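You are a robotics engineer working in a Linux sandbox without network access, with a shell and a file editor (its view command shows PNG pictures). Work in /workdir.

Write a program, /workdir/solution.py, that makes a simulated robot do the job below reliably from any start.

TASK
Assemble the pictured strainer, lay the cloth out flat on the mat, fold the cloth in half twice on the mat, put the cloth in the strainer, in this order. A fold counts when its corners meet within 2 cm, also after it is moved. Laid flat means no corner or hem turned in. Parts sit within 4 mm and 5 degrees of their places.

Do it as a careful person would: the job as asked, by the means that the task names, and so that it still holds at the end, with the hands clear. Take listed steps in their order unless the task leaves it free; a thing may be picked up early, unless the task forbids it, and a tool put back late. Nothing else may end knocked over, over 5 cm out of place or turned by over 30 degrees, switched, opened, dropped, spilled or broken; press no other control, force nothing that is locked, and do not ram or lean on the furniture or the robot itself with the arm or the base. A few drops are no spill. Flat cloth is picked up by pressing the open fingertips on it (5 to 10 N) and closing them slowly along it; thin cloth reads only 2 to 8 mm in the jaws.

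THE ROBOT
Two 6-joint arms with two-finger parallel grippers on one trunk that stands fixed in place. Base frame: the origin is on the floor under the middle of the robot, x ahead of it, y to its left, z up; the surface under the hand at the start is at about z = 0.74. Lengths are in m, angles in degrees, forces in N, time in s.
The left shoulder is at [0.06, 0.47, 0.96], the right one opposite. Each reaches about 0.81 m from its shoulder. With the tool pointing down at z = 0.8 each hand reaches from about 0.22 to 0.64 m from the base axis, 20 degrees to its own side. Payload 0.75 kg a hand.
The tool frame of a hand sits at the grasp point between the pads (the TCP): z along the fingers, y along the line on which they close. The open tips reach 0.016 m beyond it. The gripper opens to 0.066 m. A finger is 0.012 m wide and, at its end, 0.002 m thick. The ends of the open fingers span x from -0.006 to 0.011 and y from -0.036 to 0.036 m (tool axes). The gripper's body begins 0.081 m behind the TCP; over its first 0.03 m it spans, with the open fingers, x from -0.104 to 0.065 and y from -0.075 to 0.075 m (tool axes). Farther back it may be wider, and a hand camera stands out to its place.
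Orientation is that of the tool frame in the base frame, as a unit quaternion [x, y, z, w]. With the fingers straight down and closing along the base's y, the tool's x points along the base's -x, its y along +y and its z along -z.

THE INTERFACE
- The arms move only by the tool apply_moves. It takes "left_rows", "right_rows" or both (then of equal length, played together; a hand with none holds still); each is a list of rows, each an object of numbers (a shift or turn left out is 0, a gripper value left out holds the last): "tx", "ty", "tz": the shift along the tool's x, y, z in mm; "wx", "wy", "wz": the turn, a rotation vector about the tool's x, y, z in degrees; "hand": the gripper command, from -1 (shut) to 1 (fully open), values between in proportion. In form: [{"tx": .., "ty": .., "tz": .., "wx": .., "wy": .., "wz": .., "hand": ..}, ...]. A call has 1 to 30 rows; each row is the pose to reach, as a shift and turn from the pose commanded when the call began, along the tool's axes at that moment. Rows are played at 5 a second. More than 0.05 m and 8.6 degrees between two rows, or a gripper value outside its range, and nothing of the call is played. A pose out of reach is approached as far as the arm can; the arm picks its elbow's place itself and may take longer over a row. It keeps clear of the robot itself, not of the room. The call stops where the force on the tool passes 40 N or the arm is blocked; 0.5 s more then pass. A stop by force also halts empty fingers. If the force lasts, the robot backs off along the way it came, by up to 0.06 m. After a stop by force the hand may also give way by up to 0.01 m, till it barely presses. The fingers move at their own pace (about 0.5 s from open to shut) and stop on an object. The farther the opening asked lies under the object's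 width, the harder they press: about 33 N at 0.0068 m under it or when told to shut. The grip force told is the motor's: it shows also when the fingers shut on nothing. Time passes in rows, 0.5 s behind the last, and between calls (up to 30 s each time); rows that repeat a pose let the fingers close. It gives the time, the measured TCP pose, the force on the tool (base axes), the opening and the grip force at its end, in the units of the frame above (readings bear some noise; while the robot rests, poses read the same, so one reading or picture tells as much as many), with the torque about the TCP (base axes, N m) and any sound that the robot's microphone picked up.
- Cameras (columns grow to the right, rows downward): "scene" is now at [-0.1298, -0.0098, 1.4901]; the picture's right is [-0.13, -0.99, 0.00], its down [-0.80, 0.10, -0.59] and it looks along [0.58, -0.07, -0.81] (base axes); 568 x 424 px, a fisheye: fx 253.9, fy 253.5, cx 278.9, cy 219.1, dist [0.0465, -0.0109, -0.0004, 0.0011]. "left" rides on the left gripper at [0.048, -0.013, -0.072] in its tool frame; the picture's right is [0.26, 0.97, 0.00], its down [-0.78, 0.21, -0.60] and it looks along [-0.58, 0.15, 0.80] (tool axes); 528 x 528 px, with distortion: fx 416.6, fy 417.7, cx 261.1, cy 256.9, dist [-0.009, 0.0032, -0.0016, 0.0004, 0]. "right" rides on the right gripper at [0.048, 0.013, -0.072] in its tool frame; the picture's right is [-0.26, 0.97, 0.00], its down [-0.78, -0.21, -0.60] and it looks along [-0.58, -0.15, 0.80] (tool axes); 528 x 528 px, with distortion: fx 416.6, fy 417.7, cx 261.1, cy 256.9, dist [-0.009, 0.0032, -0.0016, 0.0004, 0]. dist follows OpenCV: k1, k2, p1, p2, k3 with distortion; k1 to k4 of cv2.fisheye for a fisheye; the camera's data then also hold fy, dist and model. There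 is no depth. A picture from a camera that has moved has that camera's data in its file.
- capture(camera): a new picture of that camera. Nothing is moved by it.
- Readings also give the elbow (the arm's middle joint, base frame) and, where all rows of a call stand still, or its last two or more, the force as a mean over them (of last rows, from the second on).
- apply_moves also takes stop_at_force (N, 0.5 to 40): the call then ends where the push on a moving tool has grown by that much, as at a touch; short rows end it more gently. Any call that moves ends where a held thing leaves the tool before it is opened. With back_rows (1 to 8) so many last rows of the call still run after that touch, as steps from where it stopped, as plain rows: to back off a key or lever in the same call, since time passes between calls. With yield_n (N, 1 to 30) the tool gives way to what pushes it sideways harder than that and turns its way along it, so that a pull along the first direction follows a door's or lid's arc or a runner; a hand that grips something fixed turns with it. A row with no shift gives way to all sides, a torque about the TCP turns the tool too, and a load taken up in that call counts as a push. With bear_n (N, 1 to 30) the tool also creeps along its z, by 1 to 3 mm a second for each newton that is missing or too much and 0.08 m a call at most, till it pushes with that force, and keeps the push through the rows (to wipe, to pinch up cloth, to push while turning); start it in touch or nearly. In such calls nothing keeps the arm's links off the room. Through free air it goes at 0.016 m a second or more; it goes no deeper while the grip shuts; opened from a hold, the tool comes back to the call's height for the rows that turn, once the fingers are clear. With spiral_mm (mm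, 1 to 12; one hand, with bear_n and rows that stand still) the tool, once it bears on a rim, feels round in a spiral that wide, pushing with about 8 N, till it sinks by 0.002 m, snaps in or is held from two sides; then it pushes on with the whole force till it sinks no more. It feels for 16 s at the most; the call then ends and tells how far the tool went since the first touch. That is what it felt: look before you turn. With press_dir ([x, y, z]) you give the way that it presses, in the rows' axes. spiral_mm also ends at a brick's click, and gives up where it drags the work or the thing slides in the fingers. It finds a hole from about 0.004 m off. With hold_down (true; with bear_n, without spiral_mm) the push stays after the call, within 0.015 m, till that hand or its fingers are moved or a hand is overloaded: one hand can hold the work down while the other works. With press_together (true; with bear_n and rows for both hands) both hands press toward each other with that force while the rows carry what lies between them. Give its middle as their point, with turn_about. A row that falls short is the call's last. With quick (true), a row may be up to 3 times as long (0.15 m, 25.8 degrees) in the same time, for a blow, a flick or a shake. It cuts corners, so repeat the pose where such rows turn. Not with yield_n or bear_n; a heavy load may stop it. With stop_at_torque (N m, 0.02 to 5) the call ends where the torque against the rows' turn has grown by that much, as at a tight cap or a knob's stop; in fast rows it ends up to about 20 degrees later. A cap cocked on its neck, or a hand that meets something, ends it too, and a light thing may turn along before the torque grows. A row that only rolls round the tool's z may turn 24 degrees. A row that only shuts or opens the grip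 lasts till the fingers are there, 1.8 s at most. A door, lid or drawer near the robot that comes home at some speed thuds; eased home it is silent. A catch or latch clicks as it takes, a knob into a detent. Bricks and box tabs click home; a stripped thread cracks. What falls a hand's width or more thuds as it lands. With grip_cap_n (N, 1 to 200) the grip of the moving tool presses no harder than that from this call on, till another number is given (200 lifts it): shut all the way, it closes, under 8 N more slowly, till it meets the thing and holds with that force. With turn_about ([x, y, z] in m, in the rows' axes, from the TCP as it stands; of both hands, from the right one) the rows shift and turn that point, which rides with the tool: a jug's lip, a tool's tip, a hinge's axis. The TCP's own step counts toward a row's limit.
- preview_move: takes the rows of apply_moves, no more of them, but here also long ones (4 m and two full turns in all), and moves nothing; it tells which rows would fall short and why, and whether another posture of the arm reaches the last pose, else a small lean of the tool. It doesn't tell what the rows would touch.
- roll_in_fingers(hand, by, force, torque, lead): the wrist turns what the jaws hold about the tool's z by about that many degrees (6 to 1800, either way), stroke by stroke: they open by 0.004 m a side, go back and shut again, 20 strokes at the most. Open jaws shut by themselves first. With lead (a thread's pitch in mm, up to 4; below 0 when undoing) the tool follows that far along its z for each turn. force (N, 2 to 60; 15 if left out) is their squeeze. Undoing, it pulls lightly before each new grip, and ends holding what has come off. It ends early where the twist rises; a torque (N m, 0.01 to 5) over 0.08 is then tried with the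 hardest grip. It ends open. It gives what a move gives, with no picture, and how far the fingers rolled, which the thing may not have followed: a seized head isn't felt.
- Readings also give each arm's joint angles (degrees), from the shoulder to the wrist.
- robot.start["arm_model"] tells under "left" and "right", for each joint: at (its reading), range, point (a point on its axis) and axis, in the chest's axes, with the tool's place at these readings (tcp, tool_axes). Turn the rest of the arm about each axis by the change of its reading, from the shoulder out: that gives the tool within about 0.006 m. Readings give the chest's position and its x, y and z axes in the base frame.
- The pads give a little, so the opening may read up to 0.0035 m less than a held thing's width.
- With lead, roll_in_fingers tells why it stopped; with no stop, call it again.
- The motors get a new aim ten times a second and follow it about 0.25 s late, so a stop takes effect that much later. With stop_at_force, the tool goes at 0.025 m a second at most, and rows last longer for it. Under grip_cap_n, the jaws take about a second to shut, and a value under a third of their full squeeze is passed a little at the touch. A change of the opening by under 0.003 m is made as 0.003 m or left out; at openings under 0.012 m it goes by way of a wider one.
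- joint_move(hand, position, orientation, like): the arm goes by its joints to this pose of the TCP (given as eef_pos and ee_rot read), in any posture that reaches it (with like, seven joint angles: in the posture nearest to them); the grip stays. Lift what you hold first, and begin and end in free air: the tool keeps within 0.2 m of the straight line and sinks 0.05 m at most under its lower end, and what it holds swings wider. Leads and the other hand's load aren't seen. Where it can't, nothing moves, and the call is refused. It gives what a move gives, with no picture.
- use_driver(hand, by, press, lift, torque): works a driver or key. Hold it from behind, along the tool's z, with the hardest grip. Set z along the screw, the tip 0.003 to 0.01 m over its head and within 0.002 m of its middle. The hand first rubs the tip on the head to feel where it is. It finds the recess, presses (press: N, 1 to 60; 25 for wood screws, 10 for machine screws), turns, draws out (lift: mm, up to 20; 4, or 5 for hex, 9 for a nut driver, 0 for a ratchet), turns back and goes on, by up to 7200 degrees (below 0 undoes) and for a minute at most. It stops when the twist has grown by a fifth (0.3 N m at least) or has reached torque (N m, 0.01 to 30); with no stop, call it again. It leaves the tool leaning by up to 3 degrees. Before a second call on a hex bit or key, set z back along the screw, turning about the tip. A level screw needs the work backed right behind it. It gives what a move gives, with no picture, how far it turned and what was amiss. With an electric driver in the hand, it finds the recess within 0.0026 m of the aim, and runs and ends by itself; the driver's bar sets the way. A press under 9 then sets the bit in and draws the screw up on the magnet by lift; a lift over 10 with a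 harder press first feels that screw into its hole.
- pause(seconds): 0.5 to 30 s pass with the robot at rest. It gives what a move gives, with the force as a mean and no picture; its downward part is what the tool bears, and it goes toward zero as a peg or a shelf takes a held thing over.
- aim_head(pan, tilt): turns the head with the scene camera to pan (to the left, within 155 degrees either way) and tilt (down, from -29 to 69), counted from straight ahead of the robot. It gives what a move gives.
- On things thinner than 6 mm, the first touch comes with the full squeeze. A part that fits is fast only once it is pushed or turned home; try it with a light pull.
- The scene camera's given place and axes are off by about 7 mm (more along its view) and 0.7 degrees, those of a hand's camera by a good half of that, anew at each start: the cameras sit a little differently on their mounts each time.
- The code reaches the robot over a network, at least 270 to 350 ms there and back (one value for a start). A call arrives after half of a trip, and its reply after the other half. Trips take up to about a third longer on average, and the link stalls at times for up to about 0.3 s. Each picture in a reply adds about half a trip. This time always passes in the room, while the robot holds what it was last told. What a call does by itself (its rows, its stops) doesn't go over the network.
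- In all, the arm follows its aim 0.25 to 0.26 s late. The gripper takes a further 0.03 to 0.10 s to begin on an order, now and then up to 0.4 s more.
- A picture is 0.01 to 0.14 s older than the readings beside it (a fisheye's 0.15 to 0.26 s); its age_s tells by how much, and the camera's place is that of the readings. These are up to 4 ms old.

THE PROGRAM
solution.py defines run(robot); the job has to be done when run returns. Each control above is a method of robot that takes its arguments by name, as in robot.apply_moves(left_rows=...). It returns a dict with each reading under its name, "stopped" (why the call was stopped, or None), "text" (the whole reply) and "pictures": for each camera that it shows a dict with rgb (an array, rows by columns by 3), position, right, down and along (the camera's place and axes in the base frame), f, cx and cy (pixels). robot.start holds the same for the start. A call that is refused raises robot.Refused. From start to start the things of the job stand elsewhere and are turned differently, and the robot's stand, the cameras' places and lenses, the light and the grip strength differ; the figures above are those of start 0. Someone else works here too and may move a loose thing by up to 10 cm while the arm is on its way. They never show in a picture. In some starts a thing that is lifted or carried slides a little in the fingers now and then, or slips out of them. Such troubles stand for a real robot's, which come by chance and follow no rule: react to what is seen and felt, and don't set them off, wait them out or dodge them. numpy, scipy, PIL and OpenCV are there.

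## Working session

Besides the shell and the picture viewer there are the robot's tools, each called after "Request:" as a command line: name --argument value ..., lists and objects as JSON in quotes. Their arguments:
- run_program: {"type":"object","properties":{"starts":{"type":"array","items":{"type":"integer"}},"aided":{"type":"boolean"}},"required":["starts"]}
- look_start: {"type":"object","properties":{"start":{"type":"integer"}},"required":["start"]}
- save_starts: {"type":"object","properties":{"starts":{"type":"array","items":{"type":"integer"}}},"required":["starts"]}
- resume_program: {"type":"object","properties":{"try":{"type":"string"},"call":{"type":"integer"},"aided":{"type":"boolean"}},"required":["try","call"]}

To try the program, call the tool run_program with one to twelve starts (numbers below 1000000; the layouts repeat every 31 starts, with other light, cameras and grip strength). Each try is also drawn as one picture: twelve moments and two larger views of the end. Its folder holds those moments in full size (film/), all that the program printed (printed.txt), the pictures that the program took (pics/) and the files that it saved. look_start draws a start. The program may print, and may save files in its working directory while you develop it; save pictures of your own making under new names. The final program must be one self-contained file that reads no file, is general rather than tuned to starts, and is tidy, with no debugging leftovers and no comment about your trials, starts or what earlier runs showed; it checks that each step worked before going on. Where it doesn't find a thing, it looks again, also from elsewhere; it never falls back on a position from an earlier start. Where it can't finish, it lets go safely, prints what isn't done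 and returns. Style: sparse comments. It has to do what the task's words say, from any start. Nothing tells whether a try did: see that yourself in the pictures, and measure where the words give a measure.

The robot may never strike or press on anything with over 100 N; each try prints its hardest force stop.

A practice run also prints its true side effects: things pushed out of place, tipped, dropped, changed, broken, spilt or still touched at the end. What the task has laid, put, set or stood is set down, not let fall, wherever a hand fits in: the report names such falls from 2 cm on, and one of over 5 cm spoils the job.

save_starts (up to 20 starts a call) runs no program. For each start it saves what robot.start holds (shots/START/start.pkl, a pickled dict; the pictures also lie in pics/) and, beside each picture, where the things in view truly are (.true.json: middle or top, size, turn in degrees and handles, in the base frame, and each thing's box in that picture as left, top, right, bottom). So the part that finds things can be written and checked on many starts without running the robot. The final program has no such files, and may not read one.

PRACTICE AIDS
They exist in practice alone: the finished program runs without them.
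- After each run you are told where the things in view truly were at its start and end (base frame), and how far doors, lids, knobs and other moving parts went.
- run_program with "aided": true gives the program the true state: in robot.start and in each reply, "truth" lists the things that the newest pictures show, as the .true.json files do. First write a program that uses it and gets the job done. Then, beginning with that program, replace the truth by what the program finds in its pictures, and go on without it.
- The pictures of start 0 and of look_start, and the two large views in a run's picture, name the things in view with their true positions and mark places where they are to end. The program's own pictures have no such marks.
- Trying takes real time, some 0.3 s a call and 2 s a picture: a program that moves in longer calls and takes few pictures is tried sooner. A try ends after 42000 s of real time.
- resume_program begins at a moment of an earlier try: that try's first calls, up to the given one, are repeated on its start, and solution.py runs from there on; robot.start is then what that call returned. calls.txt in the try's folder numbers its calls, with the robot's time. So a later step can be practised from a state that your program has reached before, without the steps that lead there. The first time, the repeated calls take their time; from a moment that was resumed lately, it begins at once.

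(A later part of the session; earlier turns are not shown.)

```bash
cd /workdir && cat src/50_assembly.py | sed -n 1,345p
```

```text
# ---------------------------------------------------------------- assembling

SQUARE_IN_HAND = np.r_[0.004, 0.008, 0.003, np.radians([4, 0.5, 2])]
IN_HAND = np.r_[0.004, 0.008, 0.003, np.radians([4, 12, 2])]
NEAR_SEAT = np.r_[0.004, 0.004, 0.004, np.radians([2, 6, 1.5])]
# A part that is held up is tried again beside the place where its seat is seen: x and y in mm, heading in degrees.
TRIES = [(-0.3, -0.5, 0), (-1.2, -0.5, 0), (0.7, -0.5, 0), (-0.3, -1.8, 0.35), (-0.3, 1, -0.35), (-2.1, -0.5, 0), (1.6, -0.5, 0),
         (-1.2, -1.8, -0.35), (0.7, 1, 0.35)]


def finger_points(opening):
    return np.array([[x * (0.006 + 0.15 * back), side * (opening / 2 + outer * (0.002 + 0.42 * back)), TIP - back]
                     for back in np.arange(0, 0.07, 0.004) for side in (1, -1) for x in (1, -1) for outer in (0, 1)])


def plan_grasp(arm, middle, looks, thickness, depth, rolls, obstacles, tilt=0):
    """The most upright reachable tool pose astride a bar that keeps the fingers off the obstacles, and its opening."""
    best = np.inf, None, None
    for look, roll, pitch in itertools.product(looks, rolls, range(-24, 25, 6)):
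        cost = abs(roll) / 8 + abs(pitch) / 12
        R = turn(toward(look) * np.radians(tilt + roll)) @ tool_down(look, pitch)
        T = pose(middle + R[:, 2] * (depth - TIP), R)
        if cost > best[0] or any(arm.reach(S, margin=4) is None for S in (T, shifted(T, UP * 0.07), backed(T, 0.09))):
            continue
        opening = thickness * (np.cos(np.radians(roll)) + abs(np.sin(np.radians(roll)))) + 0.012
        room = min([1] + [shape.distance(S, apply(T, finger_points(opening))) for shape, S in obstacles])
        cost += 700 * max(0, 0.004 - room) + abs(arm.reach(T)[5]) / 10
        if cost < best[0]:
            best = cost, T, opening
    if best[1] is None:
        raise Failed(f'a part lies out of the {arm.name} arm\'s reach')
    return best[1:]


def squared(held):
    """A held rail's pose once its sides lie flat against the pads."""
    across = held[:3, 0] * np.sign(held[1, 0])
    R = turn(unit(np.cross(across, [0, 1, 0])) * np.arccos(np.clip(across[1], -1, 1))) @ held[:3, :3]
    return pose(apply(held, [0, 0, 0.016]) * [1, 0, 1] - R[:, 2] * 0.016, R)


def offset(shape, A, B):
    return norm(apply(A, shape.points) - apply(B, shape.points)).max()


class Assembly:
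    def __init__(self, rig, mat):
        self.rig, self.mat = rig, mat
        self.dish = None
        self.filled = []
        self.loose = []
        self.notch_heading = None
        self.taken_from = None
        self.side_yaws = [-62, -92]

    def fixed(self):
        return [(DISH, self.dish)] + [(RAIL, self.dish @ seat) for seat in self.filled]

    def stand_by(self):
        self.rig.go({self.rig.left: pose([0.3, self.mat[1, 3] + 0.2, 1.0], tool_down(-65, 10))})

    def side_views(self, target):
        """The left hand's pictures from two sides of the dish. They renew its pose while no sieve hides its rim."""
        self.side_yaws.reverse()
        views = sum((self.rig.look_at(self.rig.left, target, yaw, 15, 0.37, 0) for yaw in self.side_yaws), [])
        dish, agree = fit([DISH_RIM], views, self.dish, ON_TABLE, (0.008, 0.004, 0.002), self.fixed()[1:])
        dbg('side dish', len(views), agree, mm(difference(dish, self.dish)))  # DBG
        if agree > 0.25 and len(self.filled) < 3:
            self.dish = dish
        return views

    def close_on(self, arm, part, grasp, opening, widths):
        """Go down to the grasp and shut; returns the part's pose in the hand, or comes back up without it."""
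        rig = self.rig
        rig.move(arm, backed(grasp, 0.035), width=opening)
        rig.settle([arm], 0.0012, 0.7, 3)
        if rig.move(arm, grasp, step=0.012) and (rig.settle([arm], 0.0015, 0.7, 2) or rig.arrived(arm, 0.005, 2)):
            dbg('at grasp', mm(difference(arm.tool(), grasp)), arm.width, opening)  # DBG
            rig.grip([arm], 0)
            dbg('gripped', arm.width, arm.grip_force, mm(difference(arm.tool(), grasp)))  # DBG
            if widths[0] < arm.width < widths[1]:
                rig.holding = [arm]
                if part[2, 3] < MAT_TOP + 0.005:
                    self.taken_from = part
                return inverse(arm.tool()) @ part
            rig.grip([arm], opening)
        rig.move(arm, backed(grasp, 0.09))

    def let_go(self, arm, opening):
        self.rig.holding = []
        self.rig.grip([arm], opening)
        self.rig.move(arm, backed(arm.tool(arm.goal), 0.04), step=0.015)
        self.rig.rise(arm, 0.07, FULL_OPEN)

    def put_back(self, held, place):
        """Stand a part that did not go in where it was taken from."""
        arm = self.rig.right
        if arm.width > 0.003:
            above = shifted(place, UP * ((arm.tool(arm.goal) @ held)[2, 3] - place[2, 3]))
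            if self.rig.move(arm, above @ inverse(held), step=0.025):
                self.rig.move(arm, place @ inverse(held), step=0.008)

    def measure_held(self, shapes, held, target):
        """The held part's pose in the right hand, or None if it is not seen there."""
        views, tool = self.side_views(target), self.rig.right.tool()
        best, square = (0, None), shapes == [RAIL] and self.rig.right.width < 0.0165
        if square:
            held = squared(held)
        for slide, tilt in itertools.product((0, -0.02, 0.02), (0, -0.12, 0.12)):
            guess = tool @ pose([slide, 0, 0], turn([0, tilt, 0])) @ held
            part, agree = fit(shapes, views, guess, SQUARE_IN_HAND if square else IN_HAND, others=self.fixed())
            best = max(best, (agree, part), key=lambda b: b[0])
            if agree > 0.6:
                break
        dbg('held', best[0], best[1] is not None and mm(difference(best[1], tool @ held)))  # DBG
        return inverse(tool) @ best[1] if best[0] > 0.3 else None

    def lower_into(self, shapes, held, seat, hover):
        """Bring the held part over its seat, line it up and ease it in, or else put it back. True if it went in."""
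        rig, arm = self.rig, self.rig.right
        tries = iter(TRIES)
        for _ in range(len(TRIES)):
            if not rig.move(arm, shifted(self.dish @ seat, UP * hover) @ inverse(held), step=0.03) or arm.width < 0.003:
                break
            measured = self.measure_held(shapes, held, (self.dish @ seat)[:3, 3] + UP * 0.03)
            if measured is None:
                continue
            change, held = offset(shapes[0], held, measured), measured
            if change < 0.015:
                x, y, degrees = next(tries)
                if self.ease_in(held, self.dish @ seat @ pose([x / 1000, y / 1000, 0], spin(degrees))):
                    return True
                rig.rise(arm, hover - (arm.tool(arm.goal) @ held)[2, 3] + (self.dish @ seat)[2, 3])
        dbg('GAVE UP', arm.width)  # DBG
        self.put_back(held, self.taken_from)
        return False

    def ease_in(self, held, seat):
        """Straight down, kept in line by the readings until just above the notches. False if the part is held up."""
        rig, arm = self.rig, self.rig.right
        trim = np.zeros(6)
        for height in (0.023, 0.0195, 0.016, 0.013, 0.0105, 0.005, 0.0015, -0.001):
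            goal = shifted(seat, UP * height)
            if not rig.move(arm, nudged(goal, trim) @ inverse(held), step=0.006) or arm.width < 0.003:
                return False
            error = difference(arm.tool() @ held, goal)
            dbg('eased', height, mm(error))  # DBG
            if height > 0.018:
                trim -= 0.8 * error
            elif height > 0.01:
                trim -= np.where(np.abs(error) > [0.0002, 0.0004, 1, 1, 1, 0.002], 0.7 * error, 0)
            if 0 < height < 0.018 and error[2] > 0.003:
                return False
        if 0.0024 < error[2] < 0.0045:
            wiggle = [nudged(goal, trim + [0, y, 0, 0, 0, y * 4]) for y in (0.003, -0.003, 0)]
            rig.move(arm, *(T @ inverse(held) for T in wiggle), step=0.003)
            error = difference(arm.tool() @ held, goal)
            dbg('eased', 'wiggled', mm(error))  # DBG
        return error[2] < 0.003 and arm.width > 0.003

    def inspect(self, shapes, seat):
        """Where the released part is seen (None if not near its seat), and whether it sits in the seat."""
        views = self.side_views((self.dish @ seat)[:3, 3] + UP * 0.02)
        for x, z in ((0, 0), (0, 0.008), (0.012, 0.008), (-0.012, 0.008)):
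            part, agree = fit(shapes, views, shifted(self.dish @ seat, [x, 0, z]), NEAR_SEAT, others=self.fixed())
            if agree > 0.35:
                break
        dbg('inspect', agree, mm(difference(part, self.dish @ seat)), offset(shapes[0], part, self.dish @ seat))  # DBG
        return (part, offset(shapes[0], part, self.dish @ seat) < 0.0035) if agree > 0.35 else (None, False)

    # ------------------------------------------------------------ rails

    def survey(self):
        rig = self.rig
        rig.park()
        self.dish, views = find_dish(rig, self.filled)
        for yaw, shift in ((-90, 0.0), (90, 0.05)):
            views += rig.look_at(rig.right, [0.65, self.dish[1, 3] + shift, TABLE], yaw, -15, 0.42, -0.2)
        self.loose = sorted(rails_on_table(views, self.dish, self.mat, 3 - len(self.filled), self.fixed()), key=lambda T: T[0, 3])
        if len(self.loose) + len(self.filled) < 3:
            rig.park(rig.right)
            views = views[:1] + self.side_views(self.dish[:3, 3] + UP * 0.05)
            fallen = rail_on_dish(views, self.dish, self.mat, self.fixed() + [(RAIL, T) for T in self.loose])
            self.loose[:0] = [] if fallen is None else [fallen]
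        dbg('true rails', [(t['centre'], t['yaw']) for t in truth('bearer rail') or []])  # DBG

    def take_rail(self, rail):
        """Pick the rail up; returns its pose in the hand, or None."""
        rig, arm = self.rig, self.rig.right
        obstacles = self.fixed() + [(RAIL, T) for T in self.loose]

        def plan(rail):
            look = wrap(heading(rail[:, 0]), 180) - 90
            tilt = np.degrees(np.arctan2(np.cross(UP, rail[:3, 2]) @ toward(look), rail[2, 2]))
            return plan_grasp(arm, apply(rail, [0, 0, 0.016]), [look], 0.016, 0.0085, range(-44, 45, 4), obstacles, 0.6 * tilt)

        rig.go({arm: backed(plan(rail)[0], 0.09)})
        spread, least = (ON_TABLE, 0.4) if rail[2, 3] < TABLE + 0.003 else (NEAR_SEAT, 0.1)
        seen, agree = fit([RAIL], [rig.look(arm)], rail, spread, (0.008, 0.004, 0.002), obstacles)
        dbg('rail again', agree, mm(difference(seen, rail)))  # DBG
        if agree < least:
            return None
        grasp, opening = plan(seen)
        dbg('grasp', grasp[:3, 3], grasp[:3, 2], opening)  # DBG
        held = self.close_on(arm, seen, grasp, opening, (0.011, 0.025))
        if held is None:
            return None
        if arm.width > 0.0165 and grasp[2, 2] > -0.9:
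            # Caught by its edges at a slant: stand it where the hand can take it from above.
            nearer = shifted(grasp, [min(0, max(self.dish[0, 3] + 0.27 - seen[0, 3], -0.08)), 0, 0])
            rig.move(arm, shifted(grasp, UP * 0.008), shifted(nearer, UP * 0.008), nearer, step=0.01)
        elif rig.rise(arm, max(TABLE + 0.072 - seen[2, 3], 0.035)):
            return squared(held) if arm.width < 0.0165 else held

    def place_rail(self, seat):
        rig, rail = self.rig, None
        for _ in range(8):
            dbg_time()  # DBG
            if rail is None:
                if not self.loose:
                    self.survey()
                if not self.loose:
                    continue
                rail = self.loose.pop(0)
            self.stand_by()
            held, rail = self.take_rail(rail), None
            went_in = held is not None and self.lower_into([RAIL], held, seat, 0.034)
            if rig.holding:
                self.let_go(rig.right, 0.03)
            if went_in:
                rail, done = self.inspect([RAIL], seat)
                if done:
                    self.filled.append(seat)
                    return
            if rail is None:
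                self.loose = []
        raise Failed('a rail could not be set into its notches')

    # ------------------------------------------------------------ sieve

    def ground(self, p):
        return MAT_TOP if square_distance(self.mat, p) < MAT_HALF else TABLE

    def sight_sieve(self, arm, place, distance=0.36):
        for _ in range(2):
            views = self.rig.look_at(arm, at(place, 0.776), arm.bearing(place), -18, distance, -0.2)
            sieve = find_sieve(views, place, self.ground(place)) if views else None
            if sieve is None or norm(sieve[:2, 3] - place[:2]) < 0.06:
                break
            place = sieve[:3, 3]
        return sieve

    def notch_side(self, sieve):
        """The sieve's pose with the notched walls on its y axis."""
        options, views = [sieve, sieve @ pose([0, 0, 0], spin(90))], []
        for yaw in (45, 80, 15):
            look = yaw + heading(sieve[:, 0])
            views += self.rig.look_at(self.rig.left, sieve[:3, 3] - toward(look) * 0.08, look, 12, 0.33, 0)
            contrasts = [notch_contrast(views, T) for T in options]
            dbg('notches', len(views), contrasts)  # DBG
            if abs(contrasts[0] - contrasts[1]) > 0.15:
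                break
        return options[int(np.argmax(contrasts))]

    def take_sieve(self, arm, sieve, wall):
        """Grip the middle of a wall (its heading from the sieve's x); returns the sieve's pose in the hand, or None."""
        def plan(sieve):
            looks = heading(sieve[:, 0]) + wall + np.array([90, -90])
            return plan_grasp(arm, apply(sieve, toward(wall) * 0.1045 + UP * 0.026), looks, 0.012, 0.01, [0], [])

        self.rig.go({arm: backed(plan(sieve)[0], 0.1)})
        seen, agree = fit([SIEVE_RIM], [self.rig.look(arm)], sieve, ON_TABLE, (0.006, 0.003, 0.002))
        dbg('sieve again', agree, mm(difference(seen, sieve)))  # DBG
        return self.close_on(arm, seen, *plan(seen), (0.003, 0.011)) if agree > 0.4 else None

    def fetch_sieve(self, place):
        """The left hand stands the sieve on the mat, where the right hand reaches it, with its notches along y."""
        rig, arm = self.rig, self.rig.left
        for shift in (0.33, 0.1, 0.5) if self.notch_heading is None else (0.05, 0.33, 0.5):
            sieve = self.sight_sieve(arm, self.mat[:3, 3] + [-0.06, shift, 0], 0.42)
            if sieve is not None:
                break
        else:
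            return False
        if self.notch_heading is None:
            sieve = self.notch_side(sieve)
            rig.rise(arm, 0.06)
        elif abs(wrap(heading(sieve[:, 0]) - self.notch_heading, 180)) > 45:
            sieve = sieve @ pose([0, 0, 0], spin(90))
        if norm(apply(sieve, [0, 0.1, 0]) - arm.shoulder) > norm(apply(sieve, [0, -0.1, 0]) - arm.shoulder) or sieve[1, 1] < -0.8:
            sieve = sieve @ pose([0, 0, 0], spin(180))
        held = self.take_sieve(arm, sieve, 90)
        if held is None:
            return False
        start, high = arm.tool(arm.goal) @ held, MAT_TOP + 0.035
        clear = at([place[0, 3], self.mat[1, 3] + 0.03], high)
        turns = [pose(clear, spin(a)) for a in np.linspace(heading(start[:, 0]), heading(place[:, 0]), 5)]
        route = [shifted(start, UP * 0.04)] + turns + [shifted(place, UP * 0.035)]
        carried = rig.move(arm, *(T @ inverse(held) for T in route), step=0.025)
        dbg('carried', carried, arm.width, mm(difference(arm.tool(), arm.tool(arm.goal))))  # DBG
        self.notch_heading = heading((arm.tool() @ held)[:, 0])
        if carried:
            rig.move(arm, place @ inverse(held), step=0.007, force=-2 * UP)
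        self.let_go(arm, 0.026)
        return carried

    def place_sieve(self):
        rig, arm = self.rig, self.rig.right
        middle = self.mat[:3, 3]
        place = pose([middle[0] - 0.065, np.clip(0, middle[1] - 0.05, middle[1] + 0.05), MAT_TOP], self.dish[:3, :3])
        sieve = None
        for _ in range(8):
            dbg_time()  # DBG
            if sieve is None:
                rig.park()
                if not self.fetch_sieve(place):
                    continue
                rig.park(rig.left)
                sieve = self.sight_sieve(arm, place[:3, 3])
                if sieve is None:
                    continue
            else:
                self.stand_by()
            held, sieve = self.take_sieve(arm, sieve, 180), None
            if held is None:
                continue
            if rig.rise(arm, TABLE + 0.095 - (arm.tool() @ held)[2, 3]):
                self.lower_into([SIEVE, SIEVE_RIM], held, SIEVE_SEAT, 0.04)
            self.let_go(arm, 0.024)
            sieve, done = self.inspect([SIEVE, SIEVE_RIM], SIEVE_SEAT)
            if done:
                return
        raise Failed('the sieve could not be set on the rails')


def assemble(rig, mat):
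    """Returns the sieve's pose."""
    work = Assembly(rig, mat)
    for seat in RAIL_SEATS:
        work.place_rail(seat)
    work.place_sieve()
    rig.park()
    return work.dish @ SIEVE_SEAT
```

```bash
cd /workdir && for r in 032 033; do for d in runs/${r}_start*; do grep -q FOLD2 $d/dbg.txt || continue; echo "== $d"; grep -E " (FLAT|SQUARED) open" $d/dbg.txt | tail -1 | sed -E 's/^\[[0-9]+ ([0-9]+s) (p[0-9]+)\]/\1 \2/; s/, /,/g'; grep -E " (FOLD1|FOLD2|PATTED) open" $d/dbg.txt | head -3 | sed -E 's/^\[[0-9]+ ([0-9]+s) (p[0-9]+)\]/\1 \2/; s/open.* most//; s/, /,/g'; done; done
```

```text
== runs/032_start10
272s p17 SQUARED open 1.0 top 0.758 [[556,153,13],[550,-121,2],[273,-107,1],[288,164,9]] sides [274 277 272 268]
323s p20 FOLD1  275 [[520,126,4],[247,118,-3],[245,119,-1],[514,130,11]]
380s p35 FOLD2  13 [[524,125,3],[531,129,13],[525,132,12],[518,129,10]]
== runs/032_start2
264s p13 SQUARED open 1.0 top 0.757 [[563,114,12],[291,115,1],[289,-159,1],[566,-162,1]] sides [272 274 277 276]
315s p16 FOLD1  278 [[530,78,1],[524,86,1],[252,74,3],[253,71,1]]
366s p31 FOLD2  22 [[522,82,1],[517,88,1],[534,77,2],[529,70,5]]
== runs/032_start3
367s p18 SQUARED open 0.99 top 0.759 [[296,-138,1],[291,138,15],[555,141,11],[571,-130,1]] sides [276 264 272 275]
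421s p21 FOLD1  275 [[261,117,-1],[534,113,17],[535,112,2],[260,117,-3]]
453s p29 FOLD2  274 [[260,115,-1],[533,113,17],[534,112,2],[260,115,-3]]
== runs/032_start4
281s p15 SQUARED open 1.0 top 0.755 [[274,126,6],[268,-146,11],[536,-163,8],[550,111,1]] sides [272 269 274 276]
327s p18 FOLD1  281 [[519,74,10],[249,73,14],[238,74,-3],[515,76,3]]
379s p33 FOLD2  22 [[520,74,6],[506,70,4],[521,72,21],[515,74,1]]
== runs/032_start5
241s p12 SQUARED open 0.96 top 0.755 [[555,155,1],[562,-110,1],[290,-117,1],[287,151,11]] sides [265 272 268 268]
291s p15 FOLD1  274 [[519,120,6],[245,121,4],[248,122,5],[516,126,14]]
328s p23 FOLD2  274 [[519,120,6],[245,119,5],[247,118,6],[516,126,14]]
== runs/032_start6
380s p18 SQUARED open 0.99 top 0.754 [[566,152,8],[564,-115,1],[292,-118,6],[290,156,1]] sides [267 272 274 276]
428s p21 FOLD1  285 [[531,87,4],[260,104,6],[246,90,7],[521,97,8]]
491s p38 FOLD2  26 [[531,90,2],[505,92,8],[520,84,11],[520,100,6]]
== runs/032_start8
158s p9 SQUARED open 0.99 top 0.756 [[253,-135,3],[521,-152,4],[544,120,1],[272,135,12]] sides [268 273 273 271]
210s p12 FOLD1  280 [[243,110,7],[247,112,-3],[523,108,1],[514,112,15]]
264s p27 FOLD2  19 [[524,108,1],[525,107,11],[518,111,1],[511,117,2]]
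== runs/033_start0
241s p21 SQUARED open 0.99 top 0.754 [[557,-124,1],[558,144,6],[285,151,1],[288,-123,1]] sides [268 273 274 269]
288s p24 FOLD1  280 [[258,109,-2],[527,108,3],[538,108,5],[266,115,-1]]
333s p30 FOLD2  17 [[524,109,15],[525,110,1],[536,109,5],[521,114,13]]
357s p32 PATTED  18 [[523,112,11],[525,113,1],[536,111,3],[520,117,10]]
== runs/033_start10
249s p19 SQUARED open 0.99 top 0.757 [[274,153,10],[268,-117,13],[538,-135,3],[549,136,1]] sides [270 271 271 276]
296s p22 FOLD1  279 [[541,81,16],[275,114,16],[265,119,1],[537,83,2]]
342s p28 FOLD2  125 [[538,83,15],[443,1,14],[528,76,13],[534,85,1]]
367s p30 PATTED  128 [[539,84,14],[442,0,14],[526,76,11],[535,85,2]]
== runs/033_start2
207s p11 SQUARED open 0.99 top 0.755 [[289,103,2],[296,-172,1],[562,-167,10],[564,104,1]] sides [275 266 271 275]
260s p14 FOLD1  277 [[523,89,7],[250,67,-1],[246,66,-3],[519,88,5]]
304s p20 FOLD2  25 [[526,88,5],[508,105,6],[513,88,23],[521,88,4]]
329s p22 PATTED  34 [[527,88,3],[504,113,1],[509,114,12],[522,89,2]]
== runs/033_start3
312s p16 SQUARED open 0.96 top 0.756 [[551,-120,11],[285,-91,1],[320,181,1],[580,145,1]] sides [268 275 262 267]
361s p19 FOLD1  290 [[254,114,-3],[270,117,2],[544,100,1],[528,124,4]]
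425s p25 FOLD2  34 [[531,120,11],[521,125,4],[545,100,2],[528,124,4]]
450s p27 PATTED  35 [[532,122,10],[521,126,3],[546,101,1],[529,125,3]]
== runs/033_start4
224s p13 SQUARED open 1.0 top 0.758 [[276,116,7],[281,-157,14],[533,-157,1],[550,116,1]] sides [273 252 273 274]
280s p16 FOLD1  277 [[519,90,9],[246,73,14],[242,70,8],[516,88,3]]
324s p22 FOLD2  18 [[522,86,9],[508,96,1],[512,91,3],[519,86,2]]
349s p24 PATTED  18 [[522,86,8],[508,96,1],[511,91,3],[518,86,2]]
== runs/033_start7
333s p21 SQUARED open 0.97 top 0.758 [[296,-150,2],[565,-113,1],[545,145,2],[272,123,7]] sides [272 259 274 274]
382s p24 FOLD1  277 [[244,121,4],[247,121,-2],[521,121,2],[515,125,9]]
437s p32 FOLD2  16 [[509,128,6],[507,125,10],[521,121,2],[516,126,7]]
468s p36 PATTED  16 [[509,129,4],[506,127,7],[521,122,2],[516,127,5]]
== runs/033_start8
329s p19 SQUARED open 0.97 top 0.758 [[553,-133,8],[280,-132,5],[283,142,1],[545,135,2]] sides [273 274 262 268]
377s p22 FOLD1  275 [[250,111,-3],[254,115,5],[525,107,14],[522,99,7]]
421s p28 FOLD2  22 [[515,104,26],[518,108,19],[527,106,14],[523,98,6]]
447s p30 PATTED  15 [[520,107,13],[522,110,5],[531,106,2],[527,104,1]]
== runs/033_start9
406s p27 SQUARED open 0.99 top 0.757 [[293,-141,12],[556,-140,11],[559,135,10],[285,127,1]] sides [263 275 274 268]
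455s p30 FOLD1  284 [[263,83,8],[251,56,-3],[527,82,1],[534,89,1]]
514s p36 FOLD2  165 [[507,109,6],[436,-39,21],[523,85,1],[532,93,1]]
540s p38 PATTED  167 [[506,111,5],[436,-39,21],[523,85,1],[532,93,1]]
```

```bash
cd /workdir && for d in runs/033_start*; do grep -q "S before" $d/dbg.txt || continue; echo "== $d"; sed -n '/S before/,$p' $d/dbg.txt | grep -E " Z (S before|under|clamped|S hung|released)| clamp right|overhang" | sed -E 's/^\[[0-9]+ ([0-9]+s) (p[0-9]+)\]/\2/; s/, /,/g' | cut -c1-170 | head -14; done
```

```text
== runs/033_start0
p36 Z S before held [1,-4,-2] free [-10,1,2] h-f [10,-2,11] h-tip [-67,475,-210] f [261,-82,-1] z [-2,0,9,11] most 19 [65.8,65.8]
p36 Z under held [0,-5,-1] free [-14,-14,9] h-f [8,-12,11] h-tip [-4,-35,-11] f [262,-69,6] z [1,10,16,17] most 25 [65.8,65.8]
p37 Z clamped held [0,-1,0] free [-15,-13,13] h-f [10,-12,10] h-tip [2,-19,15] f [267,-73,16] z [10,23,26,26] most 25 [65.8,3.4]
p38 Z S hung held [0,-1,-1] free [-14,-10,15] h-f [11,-8,12] h-tip [3,-14,20] f [477,20,238] z [230,245,249,250] most 24 [65.8,3.4]
p40 Z released held [0,-2,-1] free [-12,-5,9] h-f [12,-8,10] h-tip [-2,1,-111] f [328,-140,6] z [1,10,15,16] most 19 [65.8,15.9]
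p46 overhang -0.0183
p46 clamp right 55 0 [ 0.2742 -0.065   0.7546]
p46 Z S before held [-1,-2,-1] free [-9,-2,5] h-f [13,-5,11] h-tip [-64,475,-210] f [262,-79,0] z [-3,2,10,11] most 20 [65.8,66.0]
p46 Z under held [-1,-2,-1] free [-15,-14,11] h-f [11,-11,11] h-tip [2,-35,-10] f [264,-70,6] z [1,12,17,18] most 25 [65.8,66.0]
p47 Z clamped held [-2,0,-1] free [-13,-12,12] h-f [14,-10,8] h-tip [8,-20,16] f [268,-73,18] z [12,24,26,27] most 23 [65.8,3.9]
p48 Z S hung held [-2,-1,-1] free [-13,-9,14] h-f [14,-7,10] h-tip [9,-15,20] f [481,17,239] z [232,246,249,250] most 22 [65.8,3.9]
p50 Z released held [-2,-1,-2] free [-8,1,6] h-f [17,-5,7] h-tip [1,1,-115] f [326,-143,4] z [1,7,10,12] most 23 [65.8,15.6]
p54 Z S before held [-3,-1,-2] free [-7,7,7] h-f [5,-15,8] h-tip [-8,77,-224] f [273,6,0] z [-3,4,8,10] most 21 [65.8,66.0]
p55 Z S hung held [-4,8,-17] free [-12,-2,0] h-f [58,68,148] h-tip [-1,-7,-22] f [427,-52,1] z [1,1,140,157] most 181 [65.8,4.4]
== runs/033_start2
p28 Z S before held [3,-2,-13] free [-5,2,1] h-f [10,-29,9] h-tip [44,74,-184] f [254,43,-2] z [-3,-2,0,13] most 34 [65.9,65.9]
p28 Z under held [4,-3,-8] free [-5,2,1] h-f [11,-21,18] h-tip [-9,-31,-11] f [254,43,-2] z [-3,-2,12,20] most 32 [65.9,65.9]
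p29 Z clamped held [0,1,-3] free [-5,2,1] h-f [18,-25,28] h-tip [-1,-21,14] f [254,39,-2] z [-2,-1,25,28] most 44 [65.9,2.9]
p30 Z S hung held [2,0,-3] free [-3,1,-5] h-f [47,64,240] h-tip [-9,-16,16] f [430,43,4] z [7,2,243,246] most 256 [65.9,2.9]
p32 Z released held [4,-2,-7] free [-6,6,4] h-f [-62,-77,0] h-tip [2,5,-120] f [405,33,4] z [2,6,1,8] most 99 [65.9,15.8]
== runs/033_start3
p31 Z S before held [9,-3,-9] free [18,-23,3] h-f [14,-10,7] h-tip [-54,477,-213] f [272,-74,0] z [-1,2,3,12] most 35 [66.0,66.0]
p31 Z under held [9,-4,-6] free [21,-20,14] h-f [13,-11,7] h-tip [10,-37,-14] f [274,-73,7] z [0,14,11,17] most 37 [66.0,66.0]
p32 Z clamped held [4,-2,-12] free [22,-20,3] h-f [13,-11,6] h-tip [14,-23,7] f [278,-77,12] z [10,13,11,23] most 34 [66.0,1.8]
p33 Z S hung held [-24,27,0] free [-85,34,-230] h-f [2,-10,-113] h-tip [-50,7,-228] f [436,37,116] z [231,1,3,3] most 247 [66.0,1.8]
p35 Z released held [-21,30,1] free [58,155,-6] h-f [64,61,-2] h-tip [84,167,-123] f [361,-46,4] z [7,1,3,2] most 174 [66.0,16.4]
== runs/033_start4
p30 Z S before held [3,-5,-2] free [-4,-1,5] h-f [12,-7,-2] h-tip [38,67,-190] f [250,16,2] z [-1,4,-1,1] most 19 [65.9,65.7]
p30 Z under held [1,4,-8] free [-4,0,7] h-f [12,-4,2] h-tip [8,-32,-11] f [251,22,14] z [11,18,13,21] most 15 [65.9,65.7]
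p31 Z clamped held [-1,0,-1] free [3,-1,2] h-f [10,-9,8] h-tip [12,-21,17] f [266,18,19] z [18,20,27,28] most 18 [65.9,3.2]
p32 Z S hung held [-2,0,-2] free [2,-2,2] h-f [8,-10,10] h-tip [9,-25,17] f [487,102,237] z [236,238,246,248] most 19 [65.9,3.1]
p34 Z released held [-2,-2,-3] free [1,2,2] h-f [10,-9,0] h-tip [4,-1,-122] f [335,-48,2] z [1,3,1,4] most 14 [65.9,15.8]
p38 overhang -0.0203
p38 clamp right 55 15 [0.2642 0.0294 0.7546]
p38 Z S before held [-2,-2,-4] free [1,2,2] h-f [10,-8,1] h-tip [32,65,-189] f [246,18,-2] z [-3,-1,-3,1] most 13 [65.9,65.9]
p38 Z under held [-1,2,-9] free [0,1,2] h-f [12,-4,8] h-tip [-3,-31,-13] f [245,21,6] z [5,7,10,19] most 18 [65.9,65.9]
p39 Z clamped held [-2,-1,-1] free [0,0,2] h-f [11,-8,10] h-tip [-6,-19,13] f [245,20,13] z [12,14,23,24] most 18 [65.9,3.6]
p40 Z S hung held [-2,1,-2] free [0,-1,2] h-f [7,-10,12] h-tip [-9,-20,10] f [469,108,227] z [226,228,238,240] most 19 [65.9,3.6]
p42 Z released held [-3,-2,-2] free [1,-1,1] h-f [13,-15,0] h-tip [-12,1,-123] f [316,-39,2] z [1,2,1,3] most 20 [65.9,15.5]
p46 Z S before held [-2,3,-2] free [-2,-1,1] h-f [-11,-16,0] h-tip [36,202,-168] f [304,153,2] z [1,2,1,3] most 21 [65.9,65.8]
p47 Z S hung held [2,-6,-13] free [-18,-7,18] h-f [-10,-7,22] h-tip [4,-13,-23] f [500,112,126] z [117,135,141,154] most 42 [65.9,4.1]
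== runs/033_start7
p40 Z S before held [-3,-1,-4] free [5,-5,5] h-f [11,-4,4] h-tip [5,-36,-240] f [254,-84,2] z [0,5,5,9] most 18 [66.0,65.6]
p40 Z under held [-4,0,0] free [3,-1,1] h-f [10,-12,14] h-tip [6,-31,-8] f [253,-70,4] z [4,5,19,19] most 23 [66.0,65.6]
p41 Z clamped held [-5,-1,-6] free [3,-7,6] h-f [20,-5,8] h-tip [12,-12,12] f [259,-74,15] z [12,18,20,26] most 28 [66.0,2.7]
p42 Z S hung held [-15,20,-6] free [2,-4,7] h-f [46,62,-226] h-tip [38,57,-222] f [480,13,232] z [229,236,3,9] most 247 [66.0,2.7]
p44 Z released held [-16,27,-5] free [-1,8,6] h-f [189,187,-8] h-tip [182,211,-110] f [335,-131,22] z [19,25,11,16] most 272 [66.0,15.9]
== runs/033_start8
p34 Z S before held [-4,-3,-7] free [-3,-3,4] h-f [10,-3,10] h-tip [-73,484,-212] f [255,-76,-1] z [-3,1,5,12] most 18 [65.9,65.9]
p34 Z under held [-5,-3,-5] free [-8,-21,18] h-f [8,-13,12] h-tip [4,-36,-7] f [260,-64,8] z [-1,17,18,23] most 33 [65.9,65.9]
p35 Z clamped held [-6,-3,-3] free [-4,-8,22] h-f [8,-4,16] h-tip [15,-20,21] f [272,-72,16] z [5,27,31,34] most 31 [65.9,2.4]
p36 Z S hung held [7,6,0] free [7,-2,19] h-f [43,-39,-232] h-tip [53,-54,-228] f [496,12,234] z [224,243,1,1] most 248 [65.9,2.4]
p38 Z released held [6,6,2] free [-3,-10,15] h-f [183,111,-6] h-tip [196,122,-122] f [356,-139,8] z [1,16,3,1] most 222 [65.9,15.4]
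```

```bash
cd /workdir && cat dry7.py an44.py && sed -n 1,60p dry3.py && cat replay.py
```

```text
from dry3 import *
for my in (-0.05,0,0.05,0.1):
    w=setup(my); p=w.place; m.Sight=lambda *a,**k:None; yc=np.clip(my-.06,-.07,.02)+.0675; y=my+.035
    def var(f,**k):
        def g(): m.VARIANT.update(k); return f()
        return g
    def two():
        c=m.at([w.edge+.016+.135,yc],m.MAT_TOP); w.look(c,.17); return w.fold_again(made(rect(c,.136,.07,1)))
    pk=lambda x,y:made(rect(m.at([x,y],m.MAT_TOP),.069,.069,2))
    steps=dict(two=two,pat=lambda:w.pat(pk(.455,yc),3),bring=lambda:w.bring(pk(.455,yc),3,-135,m.at([.322,y],m.MAT_TOP)),bring2=lambda:w.bring(pk(.39,y-.06),1,-135,m.at([.322,y],m.MAT_TOP)),
        bring3=lambda:w.bring(pk(.39,y-.06),1,135,m.at([.37,y],m.MAT_TOP)),look=lambda:w.look(m.at([.322,y],m.MAT_TOP),.14),
        mock=var(lambda:w.stow_clamped(pk(.322,y),m.at([.39,y-.06],m.MAT_TOP)),carry=40),mock2=var(lambda:w.stow_clamped(pk(.322,y),m.at([.39,y-.06],m.MAT_TOP)),carry=25),
        real=var(lambda:w.stow_clamped(pk(.322,y),w.sieve[:3,3]+m.UP*m.MESH_HEIGHT),carry=40),pleat=var(lambda:w.stow(pk(.37,y),m.at([.39,y-.06],m.MAT_TOP),0),way=-135))
    for name,f in steps.items():
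        if sys.argv[1:] and name not in sys.argv[1:] and name.split('_')[0] not in sys.argv[1:]: continue
        rows[0]=0; worst.clear(); t=time.time(); m.dbg('=====',my,name)
        try: r=f()
        except m.Failed as e: r='FAILED '+str(e); m.dbg(traceback.format_exc()); w.rig.holding=[]
        if w.rig.holding: w.put_down()
        print(my,name,r,'rows',rows[0],'cpu %.1f'%(time.time()-t),{k:round(float(v),3) for k,v in worst.items()},flush=True)
from dry3 import *
import itertools
def marks(run): return [(i,z,0.066) for i,z in ((-run,0.06),(-run,0.004),(0,0.001),(0.02,0.003))]+[(0.02,0.003+0.01*s,0.066*(1-s)) for s in (0.5,1)]
def test(w,arm,rim,lean,skew,run=0.015):
    across=m.spin(-arm.side*skew)@[0,-arm.side*np.cos(np.radians(lean)),np.sin(np.radians(lean))]
    poses=[m.sideways(arm,m.at(rim,m.TABLE+z)-[0,arm.side*i,0]+(o/2+0.002)*across,0,lean,0,skew) for i,z,o in marks(run)]
    r=all(arm.reach(T,margin=2) is not None for T in poses); c=max(w.crowding(T) for T in poses)
    return ('R' if r else '-')+'%3.1f'%c
for my in (-0.05,0.1):
    w=setup(my)
    for arm,dys,skews in ((w.rig.right,(-0.095,-0.08),(-20,-10,0,10,20,30,45)),(w.rig.left,(0.18,0.075),(-30,-20,-10,0,10))):
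      for dy in dys:
        print('my',my,arm.name,'rim',dy,'skews',skews)
        for lean in (55,50,45,40,35,30)[:6 if arm.side<0 else 3]:
            print('  ',lean,' '.join(test(w,arm,m.at([0.267,my+dy],0),lean,k) for k in skews))
w=setup(0.05); arm=w.rig.right
for dy in (-0.095,-0.08,-0.06):
  print('landing',dy)
  for lean in (50,45,40,35,30,25):
    print('  ',lean,' '.join(('R' if all(arm.reach(T,margin=2) is not None for T in P) else '-')+'%3.1f'%max(w.crowding(T) for T in P) for k in (-30,-20,-10,0,10,20) for P in [[m.sideways(arm,np.array([0.485,0.05+dy+i,z]),180,lean,0,k) for i,z in ((0.02,0.76),(-0.004,0.768))]]))
"""dry3.py [steps]: plans every cloth step kinematically on made-up outlines, for each place of the mat"""
import sys,os,pickle,time,numpy as np,cv2,replay,traceback
os.environ['DBGLOG']='/tmp/dbg.txt'
m=replay.module(); rows=[0]; worst={}
def play(rig,paths,widths=None,forces=None,**o):
    for i in range(len(next(iter(paths.values())))):
        for arm,p in paths.items():
            worst['jump']=max(worst.get('jump',0),np.abs(p[i]-arm.goal).max()); arm.goal=arm.q=arm.aim=p[i]; arm.width=0.002
        g=m.arm_gap({a:a.q for a in rig.arms}); worst['gap']=min(worst.get('gap',1),g)
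        if g<0.003: worst[traceback.extract_stack()[-3].name+str(traceback.extract_stack()[-3].lineno)]=g
    rows[0]+=len(p); return True
def sync(rig,arm,q): arm.goal=arm.q=arm.aim=q; arm.lost=False
def stretch(w,width):
    w.through(w.line(m.at([0.48,w.place[1]],1.01),TAUT[0])); return TAUT[0]
TAUT=[0.33]; m.Laundry.stretch=stretch; m.DBG['draw']=None
m.Rig.play=play; m.Rig.sync=sync; m.Rig.rest=lambda *a:None; m.Rig.settle=lambda *a:True; m.Rig.look=lambda rig,arm=None:None; m.last_force=lambda a:0
Real=m.Sight
def made(poly):
    s=Real.__new__(Real); poly=np.array(poly,float); s.plan=plan=m.Plan(m.at(poly.mean(0),m.MAT_TOP+0.001),0.3,0.3,0.001)
    mask=np.zeros(plan.shape,np.uint8); cv2.fillPoly(mask,[np.int32(np.round(plan.cell(poly)[:,::-1]))],1); s.mask=mask>0
    s.outline=plan.place(cv2.findContours(mask,0,1)[0][0][:,0,::-1]); s.points=plan.points[s.mask]; s.maps=[]
    s.area=s.mask.sum()*1e-6/m.SIDE**2; s.found=s.whole=True; s.middle=s.points.mean(0); s.shading=lambda p:0.02; s.unlike_corner=lambda *a:0.5; s.seen=np.ones(plan.shape,np.uint8); return s
def setup(my):
    st=pickle.load(open('state/6.pkl','rb'))[1]; rig=m.Rig.__new__(m.Rig); rig.stopped=None; rig.holding=[]
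    rig.left,rig.right=rig.arms=m.Arm.__new__(m.Arm),m.Arm.__new__(m.Arm)
    for arm,name in zip(rig.arms,('left','right')):
        arm.lens=(np.array([417.,417.]),np.array([261.,257.])); arm.__dict__.update(st['arms'][name])
    d=np.array([0,my-st['mat'][1,3],0]); return m.Laundry(rig,m.shifted(st['mat'],d),m.shifted(st['sieve'],d))
def rect(c,hx,hy,a=0): return [(c+m.spin(a)@[x,y,0])[:2] for x,y in ((-hx,hy),(-hx,-hy),(hx,-hy),(hx,hy))]
if __name__=='__main__':
  for my in (-0.05,0,0.05,0.1):
    w=setup(my); p=w.place; nxt=[None]; m.Sight=lambda *a,**k:nxt[0]
    def corner(k):
        def f():
            way=np.array([0,1.,0]); sd=np.cross(m.UP,way); tip=np.array([0.42,min(my,-.01)+k,0])
            nxt[0]=made([q[:2] for q in(tip,tip+(way+sd)*.08,tip+way*.3,tip+(way-sd)*.08)])
            w.look(np.array([0.6,my+0.33,0.74])); return w.open_out(made([(0.68,my+0.38),(0.58,my+0.39),(0.55,my+0.3),(0.57,my+0.25),(0.6,my+0.23),(0.66,my+0.27)]),int(k*100)%3)
        return f
    def hem(poly):
        s=made(poly); w.look(s.middle); return w.lay_by_corners(s,s.pairs()[:3])
    def var(f,**k):
        def g(): m.VARIANT.update(k); return f()
        return g
    one=lambda:(w.look(p),w.fold_once(made(rect(p,.135,.135,2))))[1]
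    def two():
        c=w.strip; w.look(c,.17); return w.fold_again(made(rect(c,.07,.135,2+w.slant)))
    def stow(real=True):
        def f():
            m.VARIANT['way']=-135 if real else 135*w.side; w.folded=m.at([.368,max(0,my-.085)],m.MAT_TOP); w.look(w.folded,.14); r=w.stow(made(rect(w.folded,.069,.069,2)),w.sieve[:3,3]+m.UP*m.MESH_HEIGHT if real else m.at([.39,max(0,my-.08)],m.MAT_TOP),0 if w.side>0 else 1); w.look(w.sieve[:3,3],.13); return r
        return f
    def sq(k):
        def f():
            q=np.array(rect(p,.135,.135,2)); q[2:,1]+=0.02*(1-2*k); w.look(p); return w.square_up(made(q),k)
        return f
    def pat():
        c=m.at([w.strip[0],max(.015,my-.04)],m.MAT_TOP); w.look(c,.14); return w.pat(made(rect(c,.069,.069,2)))
    def only(poly,k):
        s=made(poly); w.look(s.middle); return w.lay_by_corners(s,[q for q in s.pairs() if (q[1].place+q[2].place)[0]*k>2*k*s.middle[0]+.1])
    tri=lambda:hem([(0.30,my+0.2),(0.30,my-0.12),(0.385,my-0.173),(0.53,my+0.057)])
    steps=dict(corner=corner(0),corner2=corner(.04),tri=var(tri,hem=0,hem_release='back'),tri2=var(lambda:hem([(0.30,my+0.16),(0.30,my-0.16),(0.45,my-0.02)]),hem_release='low'),
"""replay.py RUN_DIR [draw]: runs solution.py on the logged replies of a try"""
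import sys,os,pickle,glob,cv2,numpy as np,runpy,shutil
class End(BaseException): pass
class Fake:
    class Refused(Exception): pass
    def __init__(s,d):
        s.start,s.calls,s.notes=pickle.load(open(d+'/log.pkl','rb')); s.i=0
        s.pics=[f for f in sorted(glob.glob(d+'/pics/*.png'),key=lambda f:int(os.path.basename(f).split('_')[0])) if not os.path.basename(f).startswith('000_')]
        n=sum(len(c[2]['pictures']) for c in s.calls if not isinstance(c[2],str)); s.pics=s.pics[len(s.pics)-n:]; s.k=0
    def __getattr__(s,name):
        def call(**k):
            if s.i>=len(s.calls) or s.calls[s.i][0]!=name: raise End(f'replay ends at call {s.i}')
            r=s.calls[s.i][2]; s.i+=1
            if isinstance(r,str): raise s.Refused(r)
            r=dict(r); r['pictures']={c:dict(p) for c,p in r['pictures'].items()}
            for c,p in r['pictures'].items():
                assert c in s.pics[s.k]; p['rgb']=cv2.imread(s.pics[s.k])[...,::-1].copy(); s.k+=1
            return r
        return call
def module(path='/workdir/solution.py'):
    os.environ.setdefault('DBGLOG','/tmp/dbg.txt')
    import importlib.util
    sp=importlib.util.spec_from_file_location('sol',path); m=importlib.util.module_from_spec(sp); sp.loader.exec_module(m); return m
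if __name__=='__main__':
    if len(sys.argv)>2:
        shutil.rmtree('/workdir/draw',ignore_errors=True); os.makedirs('/workdir/draw'); os.environ['DRAW']='/workdir/draw'
    try: module().run(Fake(sys.argv[1]))
    except End as e: print(e)
```

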